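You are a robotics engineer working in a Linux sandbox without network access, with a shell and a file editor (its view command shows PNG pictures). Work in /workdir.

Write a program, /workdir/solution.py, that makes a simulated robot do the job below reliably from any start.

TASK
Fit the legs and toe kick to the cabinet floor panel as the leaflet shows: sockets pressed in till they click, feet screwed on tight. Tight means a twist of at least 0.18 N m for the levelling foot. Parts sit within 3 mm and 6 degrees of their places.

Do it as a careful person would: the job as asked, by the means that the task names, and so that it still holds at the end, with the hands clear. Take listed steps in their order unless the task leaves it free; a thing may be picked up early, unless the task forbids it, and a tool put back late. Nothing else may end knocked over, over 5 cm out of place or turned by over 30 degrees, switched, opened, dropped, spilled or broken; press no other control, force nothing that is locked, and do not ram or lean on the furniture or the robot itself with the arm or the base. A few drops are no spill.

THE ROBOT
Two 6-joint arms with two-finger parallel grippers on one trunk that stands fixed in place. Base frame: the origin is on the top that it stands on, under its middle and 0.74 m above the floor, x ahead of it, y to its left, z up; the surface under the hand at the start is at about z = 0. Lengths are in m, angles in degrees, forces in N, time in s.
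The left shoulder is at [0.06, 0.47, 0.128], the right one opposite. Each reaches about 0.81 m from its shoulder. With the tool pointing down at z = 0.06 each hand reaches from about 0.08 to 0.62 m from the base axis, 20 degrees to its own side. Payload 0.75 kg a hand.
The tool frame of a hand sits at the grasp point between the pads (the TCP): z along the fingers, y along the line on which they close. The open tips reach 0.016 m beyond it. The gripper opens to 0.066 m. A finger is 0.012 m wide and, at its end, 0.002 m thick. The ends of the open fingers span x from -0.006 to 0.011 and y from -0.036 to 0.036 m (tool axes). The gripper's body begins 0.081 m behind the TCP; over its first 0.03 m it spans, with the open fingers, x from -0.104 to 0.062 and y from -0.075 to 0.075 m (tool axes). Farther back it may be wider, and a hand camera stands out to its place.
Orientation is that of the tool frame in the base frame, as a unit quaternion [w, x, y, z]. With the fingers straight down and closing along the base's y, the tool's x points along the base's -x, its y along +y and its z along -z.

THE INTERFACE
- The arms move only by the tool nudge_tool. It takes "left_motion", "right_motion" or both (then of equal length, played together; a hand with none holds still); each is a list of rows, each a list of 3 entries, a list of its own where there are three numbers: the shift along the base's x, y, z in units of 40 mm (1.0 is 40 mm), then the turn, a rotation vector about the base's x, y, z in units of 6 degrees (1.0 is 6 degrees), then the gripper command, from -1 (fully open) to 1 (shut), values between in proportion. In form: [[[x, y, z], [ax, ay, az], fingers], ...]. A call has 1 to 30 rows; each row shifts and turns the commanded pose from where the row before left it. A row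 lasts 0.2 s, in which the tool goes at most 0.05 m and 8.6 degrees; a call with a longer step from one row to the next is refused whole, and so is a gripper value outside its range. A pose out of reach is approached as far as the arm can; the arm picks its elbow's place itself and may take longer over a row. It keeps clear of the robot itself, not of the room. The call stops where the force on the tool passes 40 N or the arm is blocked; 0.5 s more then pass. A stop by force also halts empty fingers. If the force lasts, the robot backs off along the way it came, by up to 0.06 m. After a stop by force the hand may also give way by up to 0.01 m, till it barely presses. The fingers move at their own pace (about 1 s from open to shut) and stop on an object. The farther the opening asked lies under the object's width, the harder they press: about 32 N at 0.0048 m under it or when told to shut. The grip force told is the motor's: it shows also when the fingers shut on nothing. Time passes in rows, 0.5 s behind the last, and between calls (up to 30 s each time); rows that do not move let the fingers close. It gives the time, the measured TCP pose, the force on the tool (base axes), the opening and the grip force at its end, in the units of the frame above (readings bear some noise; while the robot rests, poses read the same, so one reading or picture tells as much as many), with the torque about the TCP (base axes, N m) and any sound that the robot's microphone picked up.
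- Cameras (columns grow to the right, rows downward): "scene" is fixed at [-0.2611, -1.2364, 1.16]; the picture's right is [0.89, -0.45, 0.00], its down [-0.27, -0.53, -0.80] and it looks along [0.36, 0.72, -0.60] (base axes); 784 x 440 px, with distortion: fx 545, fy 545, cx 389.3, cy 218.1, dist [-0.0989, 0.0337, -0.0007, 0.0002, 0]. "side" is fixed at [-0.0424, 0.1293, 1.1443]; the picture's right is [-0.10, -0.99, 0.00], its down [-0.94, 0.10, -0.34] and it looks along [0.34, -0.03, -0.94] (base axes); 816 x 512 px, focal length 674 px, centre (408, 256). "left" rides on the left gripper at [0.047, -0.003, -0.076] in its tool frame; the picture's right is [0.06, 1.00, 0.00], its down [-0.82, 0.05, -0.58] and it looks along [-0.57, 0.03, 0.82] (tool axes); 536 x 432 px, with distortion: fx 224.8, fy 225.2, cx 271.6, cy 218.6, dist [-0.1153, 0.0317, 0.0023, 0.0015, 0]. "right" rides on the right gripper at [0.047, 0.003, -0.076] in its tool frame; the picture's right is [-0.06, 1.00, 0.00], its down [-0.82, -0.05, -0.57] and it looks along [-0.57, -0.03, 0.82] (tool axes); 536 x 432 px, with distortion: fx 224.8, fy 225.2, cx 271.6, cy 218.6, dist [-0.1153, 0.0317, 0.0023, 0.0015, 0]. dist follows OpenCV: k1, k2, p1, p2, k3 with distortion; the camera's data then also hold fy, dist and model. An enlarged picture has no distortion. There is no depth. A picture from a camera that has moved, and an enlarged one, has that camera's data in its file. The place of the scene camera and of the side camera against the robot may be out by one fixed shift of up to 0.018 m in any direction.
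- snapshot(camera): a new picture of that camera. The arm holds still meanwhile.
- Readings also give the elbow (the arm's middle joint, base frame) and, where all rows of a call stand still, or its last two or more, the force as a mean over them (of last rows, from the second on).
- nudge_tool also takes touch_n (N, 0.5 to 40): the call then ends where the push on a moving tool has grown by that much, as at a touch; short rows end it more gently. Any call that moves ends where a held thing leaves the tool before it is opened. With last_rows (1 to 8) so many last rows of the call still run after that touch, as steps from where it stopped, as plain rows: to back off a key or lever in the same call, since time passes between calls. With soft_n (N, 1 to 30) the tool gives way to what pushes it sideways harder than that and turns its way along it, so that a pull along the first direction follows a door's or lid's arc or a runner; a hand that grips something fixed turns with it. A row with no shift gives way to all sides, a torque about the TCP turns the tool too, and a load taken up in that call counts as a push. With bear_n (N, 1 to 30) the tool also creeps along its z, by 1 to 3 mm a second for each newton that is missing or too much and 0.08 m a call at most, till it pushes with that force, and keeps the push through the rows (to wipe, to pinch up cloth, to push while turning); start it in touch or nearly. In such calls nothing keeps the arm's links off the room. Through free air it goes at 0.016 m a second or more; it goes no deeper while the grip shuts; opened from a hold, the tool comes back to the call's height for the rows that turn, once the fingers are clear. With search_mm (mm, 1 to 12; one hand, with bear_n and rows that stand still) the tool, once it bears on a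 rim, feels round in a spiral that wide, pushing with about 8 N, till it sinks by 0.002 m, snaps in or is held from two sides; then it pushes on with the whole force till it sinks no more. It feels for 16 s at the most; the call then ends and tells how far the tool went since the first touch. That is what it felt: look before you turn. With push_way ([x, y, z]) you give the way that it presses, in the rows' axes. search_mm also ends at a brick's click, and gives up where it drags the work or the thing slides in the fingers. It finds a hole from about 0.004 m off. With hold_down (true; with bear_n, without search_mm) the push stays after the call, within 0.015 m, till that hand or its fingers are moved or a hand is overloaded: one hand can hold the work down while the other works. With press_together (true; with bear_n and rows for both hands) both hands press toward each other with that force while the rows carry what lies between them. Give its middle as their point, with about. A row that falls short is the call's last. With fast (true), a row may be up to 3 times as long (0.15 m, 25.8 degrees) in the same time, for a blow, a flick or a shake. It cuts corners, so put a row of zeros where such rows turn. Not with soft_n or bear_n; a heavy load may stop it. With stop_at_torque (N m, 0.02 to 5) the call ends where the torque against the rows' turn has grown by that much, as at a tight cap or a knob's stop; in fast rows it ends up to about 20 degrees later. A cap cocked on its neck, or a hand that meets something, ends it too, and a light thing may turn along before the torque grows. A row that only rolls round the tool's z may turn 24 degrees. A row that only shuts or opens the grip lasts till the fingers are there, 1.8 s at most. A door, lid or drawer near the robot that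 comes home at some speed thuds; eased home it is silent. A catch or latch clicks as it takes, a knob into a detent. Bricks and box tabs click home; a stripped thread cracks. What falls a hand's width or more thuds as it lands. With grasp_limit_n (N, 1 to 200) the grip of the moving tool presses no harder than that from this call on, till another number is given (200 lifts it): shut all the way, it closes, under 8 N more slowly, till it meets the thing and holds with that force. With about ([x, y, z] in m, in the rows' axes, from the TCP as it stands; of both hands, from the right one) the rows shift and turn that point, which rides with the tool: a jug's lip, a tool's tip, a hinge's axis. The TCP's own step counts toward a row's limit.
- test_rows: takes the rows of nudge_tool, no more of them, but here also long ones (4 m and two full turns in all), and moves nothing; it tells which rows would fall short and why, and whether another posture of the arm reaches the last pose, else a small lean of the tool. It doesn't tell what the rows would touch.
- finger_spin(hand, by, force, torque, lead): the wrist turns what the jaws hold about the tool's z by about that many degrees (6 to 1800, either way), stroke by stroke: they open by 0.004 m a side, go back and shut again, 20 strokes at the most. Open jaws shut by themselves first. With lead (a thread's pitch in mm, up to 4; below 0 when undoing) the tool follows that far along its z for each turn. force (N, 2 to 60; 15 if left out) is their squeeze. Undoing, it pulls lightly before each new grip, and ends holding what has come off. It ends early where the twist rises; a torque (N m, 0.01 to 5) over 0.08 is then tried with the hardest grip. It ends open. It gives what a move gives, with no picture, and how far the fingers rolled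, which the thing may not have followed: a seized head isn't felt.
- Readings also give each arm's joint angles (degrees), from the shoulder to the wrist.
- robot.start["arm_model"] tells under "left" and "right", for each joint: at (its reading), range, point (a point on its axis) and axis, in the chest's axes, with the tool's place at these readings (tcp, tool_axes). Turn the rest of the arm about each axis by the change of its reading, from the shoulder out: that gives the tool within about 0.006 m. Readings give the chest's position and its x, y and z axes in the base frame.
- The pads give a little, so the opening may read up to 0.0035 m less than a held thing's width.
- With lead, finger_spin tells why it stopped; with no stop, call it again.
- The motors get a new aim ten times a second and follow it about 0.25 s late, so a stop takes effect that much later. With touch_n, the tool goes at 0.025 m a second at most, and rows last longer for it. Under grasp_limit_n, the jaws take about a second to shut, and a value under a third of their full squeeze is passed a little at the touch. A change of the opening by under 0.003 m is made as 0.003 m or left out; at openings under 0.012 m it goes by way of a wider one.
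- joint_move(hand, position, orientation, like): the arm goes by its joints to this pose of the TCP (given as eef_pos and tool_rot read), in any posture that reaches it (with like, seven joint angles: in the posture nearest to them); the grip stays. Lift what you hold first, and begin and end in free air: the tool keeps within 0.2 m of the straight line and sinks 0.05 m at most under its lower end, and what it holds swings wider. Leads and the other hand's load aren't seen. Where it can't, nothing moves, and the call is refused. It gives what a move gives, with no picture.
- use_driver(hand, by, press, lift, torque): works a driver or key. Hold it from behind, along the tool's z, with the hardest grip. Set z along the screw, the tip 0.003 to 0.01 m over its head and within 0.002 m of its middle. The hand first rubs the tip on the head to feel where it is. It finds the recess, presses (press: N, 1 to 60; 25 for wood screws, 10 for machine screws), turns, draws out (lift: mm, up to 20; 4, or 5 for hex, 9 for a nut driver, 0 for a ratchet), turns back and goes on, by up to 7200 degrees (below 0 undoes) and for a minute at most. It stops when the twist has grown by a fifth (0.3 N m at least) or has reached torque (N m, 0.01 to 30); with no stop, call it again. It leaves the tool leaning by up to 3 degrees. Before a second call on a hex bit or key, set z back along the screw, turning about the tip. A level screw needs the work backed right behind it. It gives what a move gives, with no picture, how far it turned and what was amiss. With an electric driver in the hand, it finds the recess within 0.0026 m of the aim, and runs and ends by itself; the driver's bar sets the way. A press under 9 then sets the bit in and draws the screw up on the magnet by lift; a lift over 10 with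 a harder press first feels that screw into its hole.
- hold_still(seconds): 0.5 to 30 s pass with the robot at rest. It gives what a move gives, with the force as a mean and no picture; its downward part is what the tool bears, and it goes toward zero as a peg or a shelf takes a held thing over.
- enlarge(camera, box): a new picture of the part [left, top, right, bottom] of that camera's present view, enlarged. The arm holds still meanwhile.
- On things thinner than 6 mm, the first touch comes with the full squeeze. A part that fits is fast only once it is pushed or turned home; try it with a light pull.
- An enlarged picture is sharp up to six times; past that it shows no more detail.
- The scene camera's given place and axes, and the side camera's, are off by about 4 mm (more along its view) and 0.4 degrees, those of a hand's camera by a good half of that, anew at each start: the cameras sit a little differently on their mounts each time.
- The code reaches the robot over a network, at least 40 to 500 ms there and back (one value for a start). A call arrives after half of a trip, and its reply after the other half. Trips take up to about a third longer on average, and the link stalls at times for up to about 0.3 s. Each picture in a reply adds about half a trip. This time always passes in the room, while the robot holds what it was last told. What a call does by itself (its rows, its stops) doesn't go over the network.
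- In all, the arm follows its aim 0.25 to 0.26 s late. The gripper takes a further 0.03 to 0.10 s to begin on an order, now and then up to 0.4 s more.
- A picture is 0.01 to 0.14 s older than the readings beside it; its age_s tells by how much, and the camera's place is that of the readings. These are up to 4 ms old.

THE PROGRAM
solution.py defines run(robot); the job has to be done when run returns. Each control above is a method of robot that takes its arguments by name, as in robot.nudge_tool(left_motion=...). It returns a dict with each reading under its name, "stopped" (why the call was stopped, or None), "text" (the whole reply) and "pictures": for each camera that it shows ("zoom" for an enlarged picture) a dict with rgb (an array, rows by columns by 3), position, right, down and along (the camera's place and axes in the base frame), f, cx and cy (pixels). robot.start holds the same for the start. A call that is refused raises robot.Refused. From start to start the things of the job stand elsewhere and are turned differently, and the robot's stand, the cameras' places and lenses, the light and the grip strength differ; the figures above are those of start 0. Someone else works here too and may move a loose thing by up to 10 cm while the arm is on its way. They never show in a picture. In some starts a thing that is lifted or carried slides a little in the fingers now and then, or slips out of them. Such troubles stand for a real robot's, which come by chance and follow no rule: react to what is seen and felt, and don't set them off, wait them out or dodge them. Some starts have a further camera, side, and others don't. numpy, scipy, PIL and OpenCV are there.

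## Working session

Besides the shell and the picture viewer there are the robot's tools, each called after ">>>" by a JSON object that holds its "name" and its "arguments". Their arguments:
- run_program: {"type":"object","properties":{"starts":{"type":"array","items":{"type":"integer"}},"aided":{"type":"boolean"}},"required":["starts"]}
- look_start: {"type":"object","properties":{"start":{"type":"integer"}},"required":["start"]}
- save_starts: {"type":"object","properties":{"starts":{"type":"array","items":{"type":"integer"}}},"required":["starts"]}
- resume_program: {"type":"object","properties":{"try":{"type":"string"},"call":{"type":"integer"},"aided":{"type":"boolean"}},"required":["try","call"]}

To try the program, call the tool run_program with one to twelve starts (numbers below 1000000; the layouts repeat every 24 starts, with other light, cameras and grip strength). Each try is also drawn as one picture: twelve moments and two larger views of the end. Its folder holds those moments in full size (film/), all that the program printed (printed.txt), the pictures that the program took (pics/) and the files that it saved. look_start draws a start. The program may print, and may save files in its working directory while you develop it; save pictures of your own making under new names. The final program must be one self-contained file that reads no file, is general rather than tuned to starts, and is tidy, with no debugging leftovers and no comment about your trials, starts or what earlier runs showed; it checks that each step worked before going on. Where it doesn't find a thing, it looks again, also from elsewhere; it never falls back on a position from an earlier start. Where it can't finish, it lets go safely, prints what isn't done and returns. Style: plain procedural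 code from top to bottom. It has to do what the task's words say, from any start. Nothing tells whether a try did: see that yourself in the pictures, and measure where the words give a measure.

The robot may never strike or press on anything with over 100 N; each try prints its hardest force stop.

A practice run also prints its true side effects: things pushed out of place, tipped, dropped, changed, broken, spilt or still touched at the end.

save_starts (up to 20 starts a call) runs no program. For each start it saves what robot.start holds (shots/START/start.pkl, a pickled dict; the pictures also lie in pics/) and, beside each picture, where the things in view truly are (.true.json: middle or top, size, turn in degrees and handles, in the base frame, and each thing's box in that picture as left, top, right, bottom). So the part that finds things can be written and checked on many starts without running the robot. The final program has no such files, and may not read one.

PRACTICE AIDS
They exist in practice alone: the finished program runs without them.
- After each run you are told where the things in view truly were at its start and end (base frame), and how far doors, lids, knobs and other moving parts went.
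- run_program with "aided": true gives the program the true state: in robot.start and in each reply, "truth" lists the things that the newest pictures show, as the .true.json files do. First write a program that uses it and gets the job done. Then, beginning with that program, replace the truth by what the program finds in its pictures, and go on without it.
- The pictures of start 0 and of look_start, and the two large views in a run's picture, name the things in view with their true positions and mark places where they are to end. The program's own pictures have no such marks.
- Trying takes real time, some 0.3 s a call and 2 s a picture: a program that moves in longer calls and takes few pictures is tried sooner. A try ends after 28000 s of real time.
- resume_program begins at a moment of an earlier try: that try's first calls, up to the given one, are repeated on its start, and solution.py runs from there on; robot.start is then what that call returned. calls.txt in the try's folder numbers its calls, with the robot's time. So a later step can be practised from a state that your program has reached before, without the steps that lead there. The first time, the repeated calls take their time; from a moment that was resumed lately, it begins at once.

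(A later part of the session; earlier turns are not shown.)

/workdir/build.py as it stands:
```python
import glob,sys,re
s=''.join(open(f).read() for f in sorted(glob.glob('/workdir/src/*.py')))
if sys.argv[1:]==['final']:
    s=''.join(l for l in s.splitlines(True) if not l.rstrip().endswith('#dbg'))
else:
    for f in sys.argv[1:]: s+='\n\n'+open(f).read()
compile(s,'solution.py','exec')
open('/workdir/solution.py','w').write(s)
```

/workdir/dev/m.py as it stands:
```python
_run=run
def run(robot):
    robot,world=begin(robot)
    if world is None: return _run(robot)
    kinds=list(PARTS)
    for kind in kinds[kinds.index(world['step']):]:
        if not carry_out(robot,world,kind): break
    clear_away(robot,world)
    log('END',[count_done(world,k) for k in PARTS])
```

```bash
cd /workdir && cat src/65_calib.py src/70_plan.py src/75_survey.py
```

```text
# ---------------------------------------------------------------- calibration

def hole_marks(view, frame):
    """The panel's holes that show as dark spots where this pose puts them: their places on it and their pixels."""
    holes = np.c_[HOLES, np.full(len(HOLES), PANEL_TOP / MM)] * MM
    pixels, depth = project(view, apply(frame, holes))
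    shown = inside_picture(view, pixels, 14) & ~hidden(apply(frame, holes), view["camera"][:3, 3], *view["blockers"][0])
    marks = []
    for hole, pixel, radius in zip(holes[shown], pixels[shown], 8 * MM * view["f"] / depth[shown]):
        size = 2 * int(radius + 1) + 1
        patch = cv2.getRectSubPix(view["rgb"][..., 2].astype(np.float32), (size, size), tuple(pixel))
        dark = np.clip((0.85 - patch / np.percentile(patch, 75)) / 0.4, 0, 1)
        offsets = np.arange(size) - size // 2
        shift = np.array([dark.sum(axis=0) @ offsets, dark.sum(axis=1) @ offsets]) / max(dark.sum(), 1e-6)
        if dark.max() > 0.4 and dark.mean() < 0.4 and norm(shift) < radius / 3:
            marks.append(np.r_[hole, pixel + shift])
    return np.array(marks) if len(marks) >= max(6, 0.7 * shown.sum()) else None


def sight_panel(view, guess, search=True):
    """The panel's pose in one view and the marks of its holes, or None."""
    def guesses():
        yield guess
        for place, _ in candidates([view], "panel", 3, {}) if search else ():
            yield from (place, place @ pose(yaw=np.pi))

    for start in guesses():
        for reach in (8 * MM, 20 * MM):
            frame, share, _ = fit([view], SHAPES["panel"], start, [25 * MM] * 3 + [6 * DEG] * 3, reach)
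            marks = hole_marks(view, frame) if share > 0.7 else None
            if marks is not None:
                return frame, marks
    return None


def calibrate(arms, panel, sightings):
    """Find the joint offsets, the camera mounts and the panel's place that explain all sightings of its holes."""
    def set_up(values):
        for arm, own in zip(arms, values[3:].reshape(2, 15)):
            arm.update(offsets=own[:6], shoulder=arm["given_shoulder"] + own[6:9],
                       mount=displaced(arm["given_mount"], own[9:]))
        return pose([*values[:2], 0], values[2])

    def misfit(values):
        place = set_up(values)
        misses = [project(aligned(view), apply(place, marks[:, :3]))[0] - marks[:, 3:] for view, marks in sightings]
        return np.r_[np.concatenate(misses).ravel() / 0.4, values[3:] / spread]

    spread = np.tile([0.6 * DEG] * 3 + [3 * DEG] * 3 + [8 * MM, 8 * MM, 1.5 * MM] + [2.5 * MM] * 3 + [0.25 * DEG] * 3, 2)
    start = least_squares(misfit, np.r_[panel[:2, 3], yaw_of(panel), np.zeros(30)], x_scale=0.01, max_nfev=10).x
    return set_up(least_squares(misfit, start, x_scale=0.01, loss="soft_l1", f_scale=2, max_nfev=10).x)


# ---------------------------------------------------------------- planning

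CARRYING_HEIGHT = 0.165
FINGERTIP = 13 * MM
RELAY_COST = 3.0


def grasp_of(kind, heading, lean):
    """The pose of the tool in a part's frame: from above, leaning about the line on which the fingers close."""
    height = HANDLING[kind]["height"] * MM + 5 * MM * abs(np.sin(lean))
    return tool_down(height * UP, heading) @ pitch(lean) @ pose(-FINGERTIP * UP)


def grasps(kind, headings=None):
    return [grasp_of(kind, heading * DEG, lean * DEG) for heading in headings or HANDLING[kind]["headings"]
            for lean in (0, 8, -8, 16, -16, 24, -24, 32, -32)]


def way_in(kind):
    """From how far above its seat a part is led straight down."""
    return (FITS[kind]["touch"] + 14) * MM


@cache
def bare_hand(opening):
    return shape(fingers(opening) + HAND_BODY, step=12)["samples"][:, :3]


def hand_points(opening, load=None):
    """Points on the hand and on what it holds, in the tool's frame."""
    points = [bare_hand(opening)]
    if load is not None:
        points.append(apply(load["hold"], SHAPES[load["kind"]]["samples"][::5, :3]))
    return np.concatenate(points)


def room(points, tools, things):
    """The least distance, up to 30 mm, between these things and the points, carried through these poses of the tool."""
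    swept, least = np.concatenate([apply(tool, points) for tool in tools]), 30 * MM
    for thing in things:
        corners, near = corners_of(thing["kind"], thing["pose"]), swept
        for axis in range(3):
            near = near[(near[:, axis] > corners[:, axis].min() - least) & (near[:, axis] < corners[:, axis].max() + least)]
        if len(near):
            least = min(least, distance_to(near, [thing]).min())
    return least


def drawn_in(arm, tool, reach=LONGEST_REACH - 0.1 * MM):
    """The pose, shifted towards the shoulder as far as is needed to have the wrist within this distance of it."""
    offset = wrist_of(tool) - arm["shoulder"]
    share = min(1.0, np.sqrt(max(reach ** 2 - offset[2] ** 2, 0.01)) / norm(offset[:2]))
    return pose([*(offset[:2] * (share - 1)), 0]) @ tool


def ascent(arm, tool, points):
    """Poses from this one up to where the lowest of the points clears everything on the table."""
    rise = max(0.0, CARRYING_HEIGHT - apply(tool, points)[:, 2].min())
    return [drawn_in(arm, raised(tool, height)) for height in np.linspace(0, rise, int(rise / (25 * MM)) + 2)]


def route(world, arm, goal):
    """Joint angles that lead up, across and down to the goal, round the tall things if they are in the way."""
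    points = hand_points(arm["opening"], arm["load"])
    up, down = ascent(arm, tool_of(arm), points), ascent(arm, goal, points)[::-1]
    best = None
    for reach, lift in ((LONGEST_REACH, 0), (0.53, 0), (0.47, 0), (0.56, 0.06), (0.5, 0.06), (0.52, 0.12), (0.41, 0)):
        stops = [up[-1], *(drawn_in(arm, raised(end, lift), reach) for end in (up[-1], down[0])), down[0]]
        across = [inverse(arm, stop) for stop in stops]
        swept = [forward(arm, joints) for a, b in zip(across, across[1:])
                 for joints in np.linspace(a, b, int(np.abs(b - a).max() / (5 * DEG)) + 2)[1:-1]]
        spare = min(room(points, swept + stops[1:3], all_but(world, arm["load"])), 20 * MM)
        if best is None or spare > best[0] + 2 * MM:
            best = spare, across
        if spare == 20 * MM:
            break
    log('  route spare', round(best[0] / MM)) if best[0] < 15 * MM else None  #dbg
    return [inverse(arm, tool) for tool in up[1:-1]] + best[1] + [inverse(arm, tool) for tool in down[1:]]


def strain(arm, tool, height):
    """How awkward it is for the arm to come straight down to this pose from that height; infinite if it can't."""
    if not (in_reach(arm, raised(tool, height)) and in_reach(arm, tool)):
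        return np.inf
    stretch = max(0.0, stretch_of(arm, tool) - 0.55) / 0.05
    return (tilt_of(tool) / (12 * DEG)) ** 2 + 0.5 * stretch + 0.3 * (inverse(arm, tool)[5] / (120 * DEG)) ** 2


def crowding(world, arm, thing, grasp, place):
    """A cost for how near the hand and the part come to other things on the way down to a place, and for earlier
    failures there with much the same grasp."""
    kind, tool = thing["kind"], place @ grasp
    hand = hand_points(HANDLING[kind]["opening"] * MM)
    loaded = hand_points(HANDLING[kind]["width"] * MM, thing | {"hold": inv(grasp)})
    others = [other for other in all_but(world, thing, world["panel"]) if spacing(other["pose"], place) > 15 * MM]
    beside = [] if over_panel(world, place) else [world["panel"]]
    above = [high for high in ascent(arm, tool, loaded) if high[2, 3] > tool[2, 3] + way_in(kind)]
    spare = min(room(hand, [tool, raised(tool, 15 * MM)] + ascent(arm, tool, hand), others + beside),
                room(loaded, above + [raised(tool, way_in(kind))], others))
    offsets = [difference(tool, failed) for name, failed in world["snags"] if name == arm["name"]]
    failures = sum(norm(offset[:3]) < 25 * MM and norm(offset[3:]) < 20 * DEG for offset in offsets)
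    return np.inf if spare < 1 * MM else (max(0.0, 14 * MM - spare) / (6 * MM)) ** 2 + 6 * failures


def plan(world, things, places, care=1):
    """The cheapest way to take one of these parts to one of these places: (cost, arm, part, grasp, place).

    care: how many times an awkward posture counts at the place.
    """
    kind, options = things[0]["kind"], []
    for arm in world["arms"]:
        for grasp in grasps(kind):
            ends = [care * strain(arm, place @ grasp, way_in(kind)) for place in places]
            for thing in things if min(ends) < np.inf else ():
                start = strain(arm, thing["pose"] @ grasp, 45 * MM)
                options += [(start + end, arm, thing, grasp, place) for end, place in zip(ends, places)]
    best = (np.inf,)
    for cost, arm, thing, grasp, place in sorted(options, key=lambda option: option[0]):
        if cost >= best[0]:
            break
        cost += crowding(world, arm, thing, grasp, thing["pose"])
        if cost < best[0]:
            cost += crowding(world, arm, thing, grasp, place)
        if cost < best[0]:
            best = cost, arm, thing, grasp, place
    return best


def free_spots(world, kind):
    """Poses at which a part can stand free on the panel or the table, those that both arms reach best first."""
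    panel, spots = world["panel"], []
    outline = SHAPES[kind]["samples"][::12, :3] * [1, 1, 0]
    for x in np.arange(0.18, 0.4, 0.025):
        for y in np.arange(-0.15, 0.16, 0.025):
            on_panel = np.all(np.abs(apply(inv(panel["pose"]), [x, y, 0])[:2]) < [0.13, 0.1])
            spots += [pose([x, y, PANEL_TOP * on_panel], yaw_of(panel["pose"]) + turn)
                      for turn in np.arange(0, 359 / HANDLING[kind]["alike"], 45) * DEG]
    points = np.concatenate([apply(raised(spot, 22 * MM if spot[2, 3] else 10 * MM), outline) for spot in spots])
    spare = distance_to(points, [thing for thing in world["things"] if thing is not any_load(world)])
    spare = spare.reshape(len(spots), -1).min(axis=1)
    costs = [max(norm(spot[:2, 3] - arm["shoulder"][:2]) for arm in world["arms"]) for spot in spots]
    return [spots[i] for i in np.argsort(costs - 3 * np.minimum(spare, 22 * MM)) if spare[i] > 12 * MM]


def any_load(world):
    return next((arm["load"] for arm in world["arms"] if arm["load"] is not None), None)


def plan_relay(world, things, places, care):
    """Like plan, but to a free spot from which the part goes on to one of the places more easily."""
    kind = things[0]["kind"]
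    onward = [(plan(world, [{"kind": kind, "pose": spot}], places, care)[0], spot)
              for spot in free_spots(world, kind)[:16]]
    best = (np.inf,)
    for cost, spot in sorted(onward, key=lambda option: option[0]):
        if cost + RELAY_COST >= best[0] - 0.5:
            break
        first, *way = plan(world, things, all_turns(kind, spot))
        if first + cost + RELAY_COST < best[0]:
            best = first + cost + RELAY_COST, *way
    return best


def plan_strokes(world, foot):
    """The arm, the grasp and the falling turns of it with which a foot is best screwed on; or None."""
    hand, others = hand_points(WIDEST_GAP), all_but(world, foot)
    turns, centre, best = np.arange(720, 0, -8) * DEG, pose(foot["pose"][:3, 3]), (0, None)
    for arm in world["arms"]:
        for grasp in grasps("foot", [0]):
            tools = [centre @ pose(yaw=turn) @ grasp for turn in turns[:45]]
            usable = [in_reach(arm, tool) and stretch_of(arm, tool) < 0.59 and abs(inverse(arm, tool)[5]) < 160 * DEG
                      and room(hand, [tool, raised(tool, -THREAD_LENGTH)], others) > 2 * MM for tool in tools] * 2
            for first in range(45):
                count = usable[first:].index(False)
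                merit = min(count * 8 * DEG, 300 * DEG) - 2 * tilt_of(grasp) + 70 * DEG
                if count > 4 and merit > best[0]:
                    best = merit, (arm, grasp, turns[first:first + count])
    return best[1]


# ---------------------------------------------------------------- getting to know the table

# Ways to look at a spot: so many degrees aside and so many metres short of it, at this height, with this roll.
STANCES = [(0, 0.08, 0.25, 0), (-8, 0.1, 0.24, -95), (8, 0.04, 0.2, -50), (0, 0.03, 0.15, 0), (0, 0.16, 0.19, 60),
           (12, 0.07, 0.2, 100), (-10, 0.12, 0.28, 30), (10, 0.12, 0.28, -30), (0, 0.0, 0.22, -120)]

# Stations from which an arm's camera covers its side of the table.
SWEEP = [(75, 0.33, 0.3, 0, -90), (52, 0.33, 0.3, 0, -90), (29, 0.33, 0.3, 0, -90), (6, 0.33, 0.3, 0, -90),
         (-17, 0.33, 0.3, 0, -90), (-40, 0.3, 0.3, 0, -90), (-18, 0.48, 0.28, 14, 0), (10, 0.48, 0.28, 14, 0),
         (38, 0.48, 0.28, 14, 0)]


def make_world(start):
    """All that is known of the arms and the table. The panel is first looked for between the hands."""
    arms = [make_arm(start, "left", 1), make_arm(start, "right", -1)]
    panel = {"kind": "panel", "pose": pose([np.mean([tool_of(arm)[0, 3] for arm in arms]), 0, 0])}
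    stands = [{"kind": "pedestal", "pose": pose(arm["shoulder"] * [1, 1, 0])} for arm in arms]
    things = [{"kind": "pole", "pose": pose()}, *stands, panel]
    return {"arms": arms, "panel": panel, "things": things, "snags": [], "hints": [], "sweeps": 0, "step": None}


def station(arm, bearing, radius, height, lean=0.0, roll=0.0):
    """A pose of the tool by its bearing from the shoulder (degrees, towards the middle) and its distance."""
    spot = pose(arm["shoulder"] * [1, 1, 0], -arm["side"] * bearing * DEG) @ pose([radius, 0, height])
    return spot @ pitch(np.pi - lean * DEG) @ pose(yaw=arm["side"] * roll * DEG)


def facing(arm, target, aside, short, height, roll):
    """A pose of the tool whose camera has the target in its free field beside the fingers."""
    x, y, _ = target - arm["shoulder"]
    bearing = aside - arm["side"] * np.arctan2(y, x) / DEG
    tool = station(arm, bearing, np.clip(np.hypot(x, y) - short, 0.22, 0.49), height, 0, roll)
    for _ in range(3):
        ray = target - (tool @ arm["mount"])[:3, 3]
        tool = turned(tool, np.cross(tool[:3, :3] @ [-0.12, 0, 0.99], ray / norm(ray)), tool[:3, 3])
    return drawn_in(arm, tool)


def park(robot, world, arm):
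    goal = station(arm, 0, 0.3, 0.28)
    if norm(difference(goal, tool_of(arm))[:3]) > 30 * MM:
        move(robot, arm, route(world, arm, goal))


def travel(robot, world, arm, goal, rest=2):
    """Park the other arm and take this one to the goal. Tells whether it got there unhindered."""
    for other in world["arms"]:
        if other is not arm:
            park(robot, world, other)
    return not move(robot, arm, route(world, arm, goal), rest=rest)["stopped"]


def safe_among(world, arm, tools):
    """Those of these poses that the arm can take with room to spare."""
    hand, others = hand_points(arm["opening"], arm["load"]), all_but(world, arm["load"])
    return [tool for tool in tools if in_reach(arm, tool) and room(hand, [tool], others) > 10 * MM]


def views_from(robot, world, arm, tools):
    """A view from each of these poses that the arm can safely take."""
    views = []
    for tool in safe_among(world, arm, tools):
        travel(robot, world, arm, tool, rest=3)
        views.append(look(robot, arm))
    return views


def survey(robot, world):
    """Calibrate both arms on the panel's holes and look over the whole table. Tells whether both saw the panel."""
    panel, views, sightings = world["panel"], [], []

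    def count(arm):
        return sum(view["arm"] is arm for view, _ in sightings)

    def learn_from(view):
        sighting = sight_panel(aligned(view), panel["pose"], search=len(sightings) < 2 or not count(view["arm"]))
        if sighting:
            sightings.append((view, sighting[1]))
            panel["pose"] = calibrate(world["arms"], panel["pose"] if sightings[1:] else sighting[0], sightings)

    for arm in world["arms"]:
        for number, stance in enumerate(STANCES):
            if number < 6 or count(arm) < 4:
                for view in views_from(robot, world, arm, [facing(arm, panel["pose"][:3, 3], *stance)]):
                    views.append(view)
                    learn_from(view)
        views += views_from(robot, world, arm, [station(arm, *place) for place in SWEEP])
    for view in views:
        if all(view is not used for used, _ in sightings):
            learn_from(view)
    log('sightings', [count(arm) for arm in world["arms"]], np.array([np.sqrt(((project(aligned(v), apply(panel['pose'], m[:, :3]))[0] - m[:, 3:]) ** 2).mean()) for v, m in sightings]))  #dbg
    if min(count(arm) for arm in world["arms"]) < 2:
        return False
    views = [aligned(view) for view in views]
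    behind = GRID[..., 0] > corners_of("panel", panel["pose"])[:, 0].max()
    world["things"].append({"kind": "leaflet", "pose": candidates(views, "leaflet", 1, {}, 0, behind)[0][0]})
    world["hints"] = find_parts(world, views)[:6]
    surveyed(world, views)  #dbg
    return True


def views_of_spot(robot, world, spot):
    """Views of a spot and what is round it, by the nearer arm."""
    arm = min(world["arms"], key=lambda arm: norm(spot - arm["shoulder"]))
    stances = [(0, 0.06, 0.22, 0), (-8, 0.1, 0.2, -80), (8, 0.1, 0.2, 60)]
    return views_from(robot, world, arm, [facing(arm, spot, *stance) for stance in stances])


def look_again(robot, world):
    """Look for the missing parts: where something was seen or lost, else all over the table from new stations."""
    if world["hints"]:
        spot = world["hints"].pop(0)
        log('look again at', spot)  #dbg
        world["hints"] = [hint for hint in world["hints"] if norm((hint - spot)[:2]) > 60 * MM]
        views = views_of_spot(robot, world, spot)
        if views:
            find_parts(world, views)
    else:
        world["sweeps"] += 1
        log('sweep again')  #dbg
        change = np.array([8, 0.02, -0.04, 0, 25]) * [world["sweeps"], 1, 1, 1, (-1) ** world["sweeps"]]
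        views = [view for arm in world["arms"]
                 for view in views_from(robot, world, arm, [station(arm, *(change + place)) for place in SWEEP])]
        world["hints"] = find_parts(world, views)[:4]
    save_views(world, views)  #dbg


def forget(world, thing):
    """Note that a part is no longer where it was, so that it is looked for round there."""
    log('lost', thing["kind"], thing["pose"][:3, 3])  #dbg
    world["things"] = all_but(world, thing)
    world["hints"].insert(0, thing["pose"][:3, 3] * [1, 1, 0])
    world["sweeps"] = 0


def track_panel(robot, world, arm, search=True):
    """Look where the panel is now, as this hand sees it; what is fitted to it goes with it. Tells whether it was found.

    Without search it is only looked for within a few millimetres.
    """
    panel, view = world["panel"], look(robot, arm)
    fitted = [thing for thing in all_but(world, arm["load"]) if thing.get("site") is not None]
    model = joined([(SHAPES["panel"], pose())] + [(SHAPES[thing["kind"]] | {"samples": SHAPES[thing["kind"]]["samples"][::3]},
                                                  inv(panel["pose"]) @ thing["pose"]) for thing in fitted])
    if arm["load"] is not None:
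        arm["load"]["pose"] = tool_of(arm) @ arm["load"]["hold"]
    blockers, last = blockers_near(world, panel["pose"], *fitted), levelled(panel["pose"], 0)

    def guesses():
        yield from ((last, reach * MM) for reach in ((5, 15, 35) if search else (2.5,)))
        for place, _ in candidates([view], "panel", 2, {}) if search else ():
            yield place @ pose(yaw=np.pi * (abs(yaw_of(inv(place) @ last)) > np.pi / 2)), 20 * MM

    best, found = 0.55, None
    for guess, reach in guesses():
        spread = [reach, reach, 1.5 * MM, 0.25 * DEG, 0.25 * DEG, reach * 5]
        frame, share, _ = fit([view], model, guess, spread, reach, blockers)
        own = [(SHAPES[thing["kind"]]["solids"], frame @ inv(panel["pose"]) @ thing["pose"], 1.5 * MM) for thing in fitted]
        quality = (fit([view], SHAPES["panel"], frame, [1e-5] * 6, MM, blockers + own)[1] + min(1, 2 * share)) / 2
        log('  panel', search, round(quality, 2), round(share, 2), rel(frame, panel["pose"]), np.sqrt(np.diag(_)) / U6)  #dbg
        if quality > best:
            best, found = quality, frame
        if best > 0.8:
            break
    save(view, [(model, last if found is None else found, (0, 255, 0), blockers)], 'panel') if best < 0.8 else None  #dbg
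    if found is not None:
        shift = found @ inv(panel["pose"])
        for thing in [panel, *fitted]:
            thing["pose"] = shift @ thing["pose"]
    return found is not None


def blockers_near(world, frame, *spared):
    """The parts that may hide something at this place, as fit takes them."""
    return [(SHAPES[thing["kind"]]["solids"], thing["pose"], 1.5 * MM) for thing in all_but(world, *spared)
            if thing["kind"] in PARTS and spacing(thing["pose"], frame) < 0.3]
```

```bash
cd /workdir && cat src/80_handle.py src/90_main.py
```

```text
# ---------------------------------------------------------------- taking and letting go

def clear_of(thing, tool):
    """The pose of the tool, raised till its fingers are above the part."""
    top = corners_of(thing["kind"], thing["pose"])[:, 2].max()
    return raised(tool, top + 22 * MM - apply(tool, FINGERTIP * UP)[2])


def view_of(robot, world, arm, thing):
    """An enlarged view of a part, with the parts round it marked as hiding it."""
    view = look(robot, arm, corners_of(thing["kind"], thing["pose"]))
    return view | {"blockers": view["blockers"] + blockers_near(world, thing["pose"], thing)}


def gripping(arm, thing):
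    return abs(arm["gap"] - (HANDLING[thing["kind"]]["width"] - 1) * MM) < 3 * MM


def locate(robot, world, arm, thing, spread):
    """Measure where a part stands under the hand. Tells whether it is there; if not, it has to be found anew."""
    kind, guess = thing["kind"], levelled(thing["pose"])
    others = [guess @ pose(shift, turn * DEG) for turn in OTHER_TURNS.get(kind, (0,)) for shift in SHIFTS[:5]]
    frame = fit_close(view_of(robot, world, arm, thing), kind, guess, spread, others, STANDING)
    if frame is None:
        forget(world, thing)
        return False
    thing["pose"] = levelled(frame)
    return True


def locate_board(robot, world, arm, board):
    """Like locate, but from the board's side: a view along it hardly tells where its ends are."""
    guess = board["pose"] = levelled(board["pose"])
    tools = [facing(arm, apply(guess, 60 * MM * UP), 0, short, 0.26, roll)
             for short in (0.08, 0.16) for roll in range(-105, 106, 15)]
    for tool in sorted(safe_among(world, arm, tools), key=lambda tool: -abs(tool[:3, 1] @ guess[:3, 0]))[:2]:
        travel(robot, world, arm, tool, rest=3)
        view = view_of(robot, world, arm, board)
        fits = [examine([view], "board", guess @ pose([shift * MM, 0, 0])) for shift in range(-24, 25, 8)]
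        frame, quality = max(fits, key=lambda result: result[1])
        log('  across', round(quality, 2), difference(inv(guess) @ frame, pose()) / U6, np.array([q for _, q in fits]), truth_near(frame, 'board') or '')  #dbg
        save(view, [(SHAPES["board"], frame)], 'across')  #dbg
        if quality > 0.8:
            board["pose"] = levelled(frame)
            return True
    forget(world, board)
    return False


def note_snag(world, arm, thing, grasp):
    """Note that this grasp has failed, and that the part may have been pushed."""
    world["snags"].append((arm["name"], thing["pose"] @ grasp))
    forget(world, thing)


def approach(robot, world, arm, thing, grasp):
    """Look at a part from above and bring the open fingers down round it. Tells whether they are there."""
    def as_planned():
        return abs(yaw_of(inv(planned) @ thing["pose"])) < 50 * DEG

    planned, arm["opening"] = thing["pose"], HANDLING[thing["kind"]]["opening"] * MM
    if thing["kind"] == "board" and not (locate_board(robot, world, arm, thing) and as_planned()):
        return False
    if travel(robot, world, arm, drawn_in(arm, clear_of(thing, thing["pose"] @ grasp))):
        if not (locate(robot, world, arm, thing, STANDING) and as_planned()):
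            return False
        goal = thing["pose"] @ grasp
        above = drawn_in(arm, clear_of(thing, goal))
        offset = difference(above, tool_of(arm))
        if norm(offset[:2]) > 4 * MM or norm(offset[3:]) > 5 * DEG:
            go_straight(robot, arm, above)
        if go_straight(robot, arm, goal) and settle(robot, arm, goal, FINGERTIP * UP, 1.2 * MM):
            return True
    note_snag(world, arm, thing, grasp)
    return False


def take(robot, world, arm, thing, grasp):
    """Grip a part. Tells whether it is in the hand."""
    if not approach(robot, world, arm, thing, grasp):
        return False
    set_fingers(robot, arm, 0)
    log('  gap', round(arm["gap"] / MM, 1), rel(tool_of(arm), thing["pose"] @ grasp))  #dbg
    if not gripping(arm, thing):
        set_fingers(robot, arm, WIDEST_GAP)
        note_snag(world, arm, thing, grasp)
        return False
    arm["load"], thing["hold"] = thing, inv(tool_of(arm)) @ thing["pose"]
    return True


def check_load(robot, world, arm):
    """Measure how the part sits in the hand, where it may have slid. Tells whether it was found there."""
    thing = arm["load"]
    thing["pose"] = tool_of(arm) @ thing["hold"]
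    view, tool = view_of(robot, world, arm, thing), tool_of(arm)
    slides = [pose(shift) for shift in SHIFTS]
    slides += [turned(pose(), [0, turn * DEG, 0], FINGERTIP * UP) for turn in (12, -12, 25, -25)]
    frame = fit_close(view, thing["kind"], tool @ thing["hold"], HELD, [tool @ slide @ thing["hold"] for slide in slides], SLID)
    if frame is None or not gripping(arm, thing):
        return False
    thing["pose"], thing["hold"] = frame, inv(tool) @ frame
    return True


def withdraw(robot, world, arm, thing):
    """Open the fingers, rise and look where the part has stayed. Tells whether it was seen there."""
    kind, arm["load"] = thing["kind"], None
    set_fingers(robot, arm, HANDLING[kind]["opening"] * MM)
    go_straight(robot, arm, drawn_in(arm, clear_of(thing, tool_of(arm))), rest=2)
    if not (locate_board(robot, world, arm, thing) if kind == "board" else locate(robot, world, arm, thing, RELEASED)):
        return False
    thing["site"] = None
    if site_of(world, thing, 20 * MM) is not None:
        track_panel(robot, world, arm)
        thing["site"] = site_of(world, thing)
    return True


def let_go(robot, world, arm):
    thing = arm["load"]
    thing["pose"] = tool_of(arm) @ thing["hold"]
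    return withdraw(robot, world, arm, thing)


def come_near(robot, world, arm, place, height):
    """Bring the held part roughly to this height over a place and measure there how it sits in the hand."""
    goal = drawn_in(arm, raised(place, height) @ inv(arm["load"]["hold"]))
    return go_straight(robot, arm, goal, rest=2) and check_load(robot, world, arm)


def hover(robot, arm, place, height):
    """Bring the held part exactly to this height over a place."""
    thing = arm["load"]
    goal = raised(place, height) @ inv(thing["hold"])
    return (in_reach(arm, goal) and go_straight(robot, arm, goal)
            and settle(robot, arm, goal, thing["hold"][:3, 3], 2 * MM) and gripping(arm, thing))


def carry_over(robot, world, arm, place):
    """Take the held part to carrying height over a place. Tells whether it is still in the hand there."""
    thing = arm["load"]
    goal = ascent(arm, place @ inv(thing["hold"]), hand_points(0, thing))[-1]
    return travel(robot, world, arm, goal) and gripping(arm, thing)


def put_down(robot, world, arm, place):
    """Stand the held part on a free spot, or note that it has slipped out."""
    thing = arm["load"]
    if gripping(arm, thing) and carry_over(robot, world, arm, place) and come_near(robot, world, arm, place, 15 * MM):
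        hover(robot, arm, place, 5 * MM)
    if gripping(arm, thing):
        go_straight(robot, arm, drawn_in(arm, raised(place, -2 * MM) @ inv(thing["hold"])), rest=2)
        log('  down', rel(tool_of(arm) @ thing["hold"], place))  #dbg
        let_go(robot, world, arm)
    else:
        thing["pose"], arm["load"] = tool_of(arm) @ thing["hold"], None
        set_fingers(robot, arm, WIDEST_GAP)
        forget(world, thing)
        checkpoint(world, 'dropped')  #dbg


def put_aside(robot, world, arm):
    """Stand the held part on the free spot that is easiest to reach with it."""
    thing = arm["load"]
    grasp = inv(thing["hold"])
    spots = [turn for spot in free_spots(world, thing["kind"])[:60] for turn in all_turns(thing["kind"], spot)]
    spots = sorted(spots, key=lambda spot: strain(arm, spot @ grasp, 20 * MM))[:12] + [thing["origin"]]
    put_down(robot, world, arm, min(spots, key=lambda spot: strain(arm, spot @ grasp, 20 * MM)
                                    + crowding(world, arm, thing, grasp, spot)))


# ---------------------------------------------------------------- pushing parts home

LIGHT_TOUCH = 4
FRICTION_READING = 3
FEELING_ROUND = [np.zeros(2)] * 2 + [0.6 * MM * np.sqrt(k) * rotation(2.4 * k * UP)[:2, 0] for k in range(1, 9)]


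def step_down(robot, arm, goal, advance, freedom, force, mode):
    """Aim the held part lower by advance, and have it push straight down where it can't follow.

    goal: the tool's pose at the present height. freedom: the share of the advance that the part is expected to follow.
    force: what it pushes with now. In the modes "far" and "near" the wrist steers it over the goal, and when near the
    shoulder alone lowers it, which hardly moves it sideways. In the mode "held" the wrist just bears the push.
    """
    joints, point, lower = joints_of(arm), arm["load"]["hold"][:3, 3], raised(goal, -advance * freedom)
    slopes = levers(arm, joints, point)[:, 2]
    give = -slopes / JOINT_STIFFNESS
    change = inverse(arm, lower) - joints
    if mode == "far":
        change += swung(arm, joints, goal, point)[0] - inverse(arm, goal)
    elif mode == "near":
        change = swung(arm, joints - np.eye(6)[1] * advance * freedom / slopes[1], lower, point)[0] - joints
    change += give * advance * (1 - freedom) / (give ** 2 @ JOINT_STIFFNESS)
    bearing = (give * max(force, 0) - arm["play"])[3:]
    change[3:] = change[3:] + bearing if mode == "held" else np.clip(change[3:], bearing - DEG, bearing + DEG)
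    return urge(robot, arm, change)


def push_of(arm, reply):
    return reply.get(arm["name"] + "_mean force", reply[arm["name"] + "_ft_force"])[2] - FRICTION_READING


def insert(robot, arm, place):
    """Lead the held part down to its place, step by step, and press it home.

    Till it is guided it is only set down and tried, and felt round its place. From there on the hand follows it and
    keeps it upright. Gives whether it has gone in and whether it is home, which a socket is only once it has clicked.
    """
    thing = arm["load"]
    hold, rules, arm["clicked"] = thing["hold"], FITS[thing["kind"]], False
    sinking = np.sign(inverse(arm, raised(tool_of(arm), -5 * MM)) - joints_of(arm))
    reply = urge(robot, arm, (sinking * JOINT_PLAY * [0, 1, thing["kind"] != "socket", 0, 0, 0] - arm["play"]) * [1, 1, 1, 0, 0, 0])
    freedom, misses, stalls, stuck, home = 1.0, 0, 0, False, False
    for _ in range(70):
        x, y, z = (tool_of(arm) @ hold)[:3, 3]
        height, force = z - place[2, 3], push_of(arm, reply)
        above = height - rules["guided"] * MM
        home = arm["clicked"] if thing["kind"] == "socket" else height < 1.2 * MM and freedom < 0.2
        home |= stalls > 1 and height < rules["slack"] * MM
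        if home or misses == len(FEELING_ROUND) or stalls > 1 or height < -4 * MM or not gripping(arm, thing):
            break
        limit = rules["force"] * (1 + 0.3 * stalls) if above < 0 else 0 if stuck else LIGHT_TOUCH if misses % 3 else rules["trial"]
        mode = "held" if above < 0 or min(force, limit) > LIGHT_TOUCH else "near" if above < 7 * MM else "far"
        spot = (x, y) if mode == "held" else place[:2, 3] + FEELING_ROUND[misses]
        compliance = levers(arm, joints_of(arm), hold[:3, 3])[:, 2] ** 2 @ (1 / JOINT_STIFFNESS)
        most = max(6 * MM, 5 * compliance) if mode == "held" else 6 * MM if above > 10 * MM and freedom > 0.5 else 3 * MM
        advance = np.clip((limit - force) * compliance * (1 + freedom), -10 * MM if stuck else -3 * MM, most)
        reply = step_down(robot, arm, pose([*spot, z], matrix=place[:3, :3]) @ inv(hold), advance, freedom, force, mode)
        sunk = z - (tool_of(arm) @ hold)[2, 3]
        freedom = np.clip(sunk / max(advance, MM), 0, 1)
        stuck = sunk < 0.4 * MM and limit > 0 and push_of(arm, reply) > limit - 2
        misses += stuck and above > 0
        stalls += stuck and above < 0 or bool(reply["stopped"])
        log('    in', mode, rel(tool_of(arm) @ hold, place), np.array(reply.get(arm["name"] + "_mean force", 0)), arm["play"] / DEG, round(advance / MM, 1))  #dbg
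    urge(robot, arm, -arm["play"])
    log('  inserted', thing["kind"], above < 0, home, round(height / MM, 1), 'misses', misses, 'force', round(force))  #dbg
    return above < 0 and gripping(arm, thing), home or arm["clicked"]


def release(robot, world, arm, home):
    """Let go of a part that has gone in. It is done if it went home and is then seen on its seat."""
    thing = arm["load"]
    if let_go(robot, world, arm) and thing["site"] is not None:
        offset = off_seat(world, thing, thing["site"])
        thing["done"] = home and thing["kind"] != "foot" and offset[2] < 5 * MM
        log('  seated', thing["kind"], thing["site"], thing["done"], offset / U6, truth_near(thing["pose"], 'panel'))  #dbg
        if thing["done"]:
            thing["pose"] = displaced(thing["pose"], -offset)


def fit_part(robot, world, arm, site, like):
    """Carry the held part to a site and put it in, turned much like this pose; failing that, put it aside."""
    def place():
        return nearest_turn(thing["kind"], seat(world, thing["kind"], site), like)

    thing = arm["load"]
    touch = FITS[thing["kind"]]["touch"] * MM
    for _ in range(3):
        if not (carry_over(robot, world, arm, place()) and track_panel(robot, world, arm)
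                and come_near(robot, world, arm, place(), touch + 14 * MM)):
            break
        track_panel(robot, world, arm, search=False)
        if not hover(robot, arm, place(), touch + 4 * MM):
            break
        checkpoint(world, 'over')  #dbg
        gone_in, home = insert(robot, arm, place())
        if gone_in:
            release(robot, world, arm, home)
            return
        if not gripping(arm, thing):
            break
    world["snags"].append((arm["name"], place() @ inv(thing["hold"])))
    log('  failed to fit')  #dbg
    put_aside(robot, world, arm)


def press_again(robot, world, thing):
    """Grip a part that is in its site but not home, and press it once more."""
    cost, *way = plan(world, [thing], [thing["pose"]])
    if cost < np.inf and take(robot, world, way[0], thing, way[2]):
        track_panel(robot, world, way[0], search=False)
        place = nearest_turn(thing["kind"], seat(world, thing["kind"], thing["site"]), thing["pose"])
        release(robot, world, way[0], insert(robot, way[0], place)[1])


# ---------------------------------------------------------------- screwing the feet on

SNUG_TWIST = 0.3
TIGHT_TWIST = 0.65


def twist_of(arm, reply):
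    """The torque with which the wrist's last joint turns clockwise; its friction adds some 0.15 N m."""
    return -tool_of(arm)[:3, 2] @ reply[arm["name"] + "_ft_torque"]


def stroke(robot, arm, path):
    """Turn the gripped foot along these joint angles, slowly once it is snug. Gives the steps made and if it is tight."""
    made, slow = 0, 0
    while made < len(path) - 1:
        if slow:
            goal = joints_of(arm) + (path[made + 1] - path[made]) / 4
            reply = move(robot, arm, [goal], rest=2)
        else:
            reply = move(robot, arm, path[made + 1:], rest=2, stop_at_torque=0.25)
        before, made = made, max(made, int(np.argmin(norm(np.array(path) - joints_of(arm), axis=1))))
        twist = twist_of(arm, reply)
        log('    turn', made, round(twist, 2), slow, np.array(reply[arm["name"] + "_ft_force"]), rel(tool_of(arm), forward(arm, path[made])))  #dbg
        if twist > TIGHT_TWIST:
            return made, True
        slow = 2 if reply["stopped"] or twist > SNUG_TWIST else max(slow - 1, 0)
        if not slow and not reply["stopped"] and before == made == len(path) - 2:
            break
    return made, False


def screw_tight(robot, world, foot):
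    """Screw a foot that sits on its stud down, stroke by stroke. It is done once it is tight and seen to be down."""
    way = plan_strokes(world, foot)
    if way is None:
        return
    arm, grasp, turns = way
    log('strokes', arm["name"], round(tilt_of(grasp) / DEG), len(turns) * 8)  #dbg
    foot["pose"] = pose(foot["pose"][:3, 3], turns[0 if tilt_of(grasp) < DEG else len(turns) // 2])
    if not approach(robot, world, arm, foot, grasp):
        return
    x, y, height = foot["pose"][:3, 3]
    lowest = seat(world, "foot", foot["site"])[2, 3] - THREAD_LENGTH
    turns_made, tight, at = 0.0, False, 0 if tilt_of(grasp) < DEG else len(turns) // 2
    while not tight and turns_made < 2 * np.pi * (THREAD_LENGTH / THREAD_PITCH + 1.5):
        level = [pose([x, y, height], turn) @ grasp for turn in turns]
        if at:
            pace = 3 if tilt_of(grasp) < DEG else 1
            move(robot, arm, [inverse(arm, tool) for tool in level[:at:pace][::-1]], pace, rest=2)
            settle(robot, arm, level[0], FINGERTIP * UP, 1.2 * MM)
        set_fingers(robot, arm, 0)
        log('  regrip', round(arm["gap"] / MM, 1), round(turns_made / DEG), rel(tool_of(arm), level[0]))  #dbg
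        if not gripping(arm, foot):
            break
        leads = THREAD_PITCH * (turns[0] - turns) / (2 * np.pi)
        at, tight = stroke(robot, arm, [inverse(arm, raised(tool, -lead - 1.5 * MM)) for tool, lead in zip(level, leads)])
        turns_made += max(turns[0] - turns[at], 20 * DEG)
        height = max(height - leads[at], lowest)
        set_fingers(robot, arm, WIDEST_GAP)
    foot["pose"] = pose([x, y, height], turns[at])
    if withdraw(robot, world, arm, foot):
        foot["done"] = tight and foot["site"] is not None and off_seat(world, foot, foot["site"])[2] < 3.5 * MM - THREAD_LENGTH
        log('  screwed', tight, round(turns_made / DEG), round((foot["pose"][2, 3] - lowest) / MM, 1), foot["done"], truth_near(foot["pose"], 'panel'))  #dbg


# ---------------------------------------------------------------- the job

def bring(robot, world, loose):
    """Take one of these loose parts to a free site, or to a spot from which it gets there more easily."""
    kind = loose[0]["kind"]
    sites = free_sites(world, kind)
    places = [place for site in sites for place in all_turns(kind, seat(world, kind, site))]
    care = 3 if kind == "socket" else 1
    direct = plan(world, loose, places, care)
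    relay = plan_relay(world, loose, places, care) if direct[0] > RELAY_COST + 0.5 else direct
    if min(direct[0], relay[0]) == np.inf:
        log('no plan', kind)  #dbg
        forget(world, loose[0])
        return
    _, arm, thing, grasp, place = relay if relay[0] < direct[0] else direct
    log('plan', kind, round(direct[0], 1), round(relay[0], 1), arm["name"], round(tilt_of(grasp) / DEG), thing["pose"][:3, 3], place[:3, 3])  #dbg
    if take(robot, world, arm, thing, grasp):
        thing["origin"] = thing["pose"]
        if relay[0] < direct[0]:
            put_down(robot, world, arm, place)
        else:
            fit_part(robot, world, arm, min(sites, key=lambda site: spacing(seat(world, kind, site), place)), place)


def carry_out(robot, world, kind):
    """Do one step of the leaflet: fit all parts of this kind. Tells whether they are all done."""
    world["step"] = kind
    for _ in range(8 + 5 * PARTS[kind]):
        while missing(world) and (world["hints"] or world["sweeps"] < (3 if kind in missing(world) else 1)):
            look_again(robot, world)
        checkpoint(world, 'loop')  #dbg
        undone = [thing for thing in of_kind(world, kind) if not thing["done"]]
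        begun = [thing for thing in undone if thing["site"] is not None]
        if not undone:
            break
        if not begun:
            bring(robot, world, undone)
        elif kind == "foot":
            screw_tight(robot, world, begun[0])
        else:
            press_again(robot, world, begun[0])
    return count_done(world, kind) == PARTS[kind]


def count_done(world, kind):
    return sum(thing["done"] for thing in of_kind(world, kind))


def assemble(robot, world):
    if not survey(robot, world):
        print("The panel was not found.")
        return
    for kind in PARTS:
        if not carry_out(robot, world, kind):
            return


def clear_away(robot, world):
    """Stand down whatever is still held and take both hands out of the way."""
    for arm in world["arms"]:
        if arm["load"] is not None:
            put_aside(robot, world, arm)
        set_fingers(robot, arm, WIDEST_GAP)
        park(robot, world, arm)


def run(robot):
    world = make_world(robot.start)
    for stage in (assemble, clear_away):
        try:
            stage(robot, world)
        except robot.Refused as refusal:
            print("The robot refused a call:", refusal)
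    for kind, total in PARTS.items():
        if count_done(world, kind) < total:
            print(f"Not done: {total - count_done(world, kind)} of {total} of the part '{kind}'.")
```

```bash
cd /workdir && python build.py dev/h.py dev/m.py && ls keepviews 2>/dev/null; free -g; nproc; df -h /workdir | tail -1
```

```text
               total        used        free      shared  buff/cache   available
Mem:               3           0           3           0           0           3
Swap:              0           0           0
2
/dev/vda        252G  6.4G   75G   8% /
```

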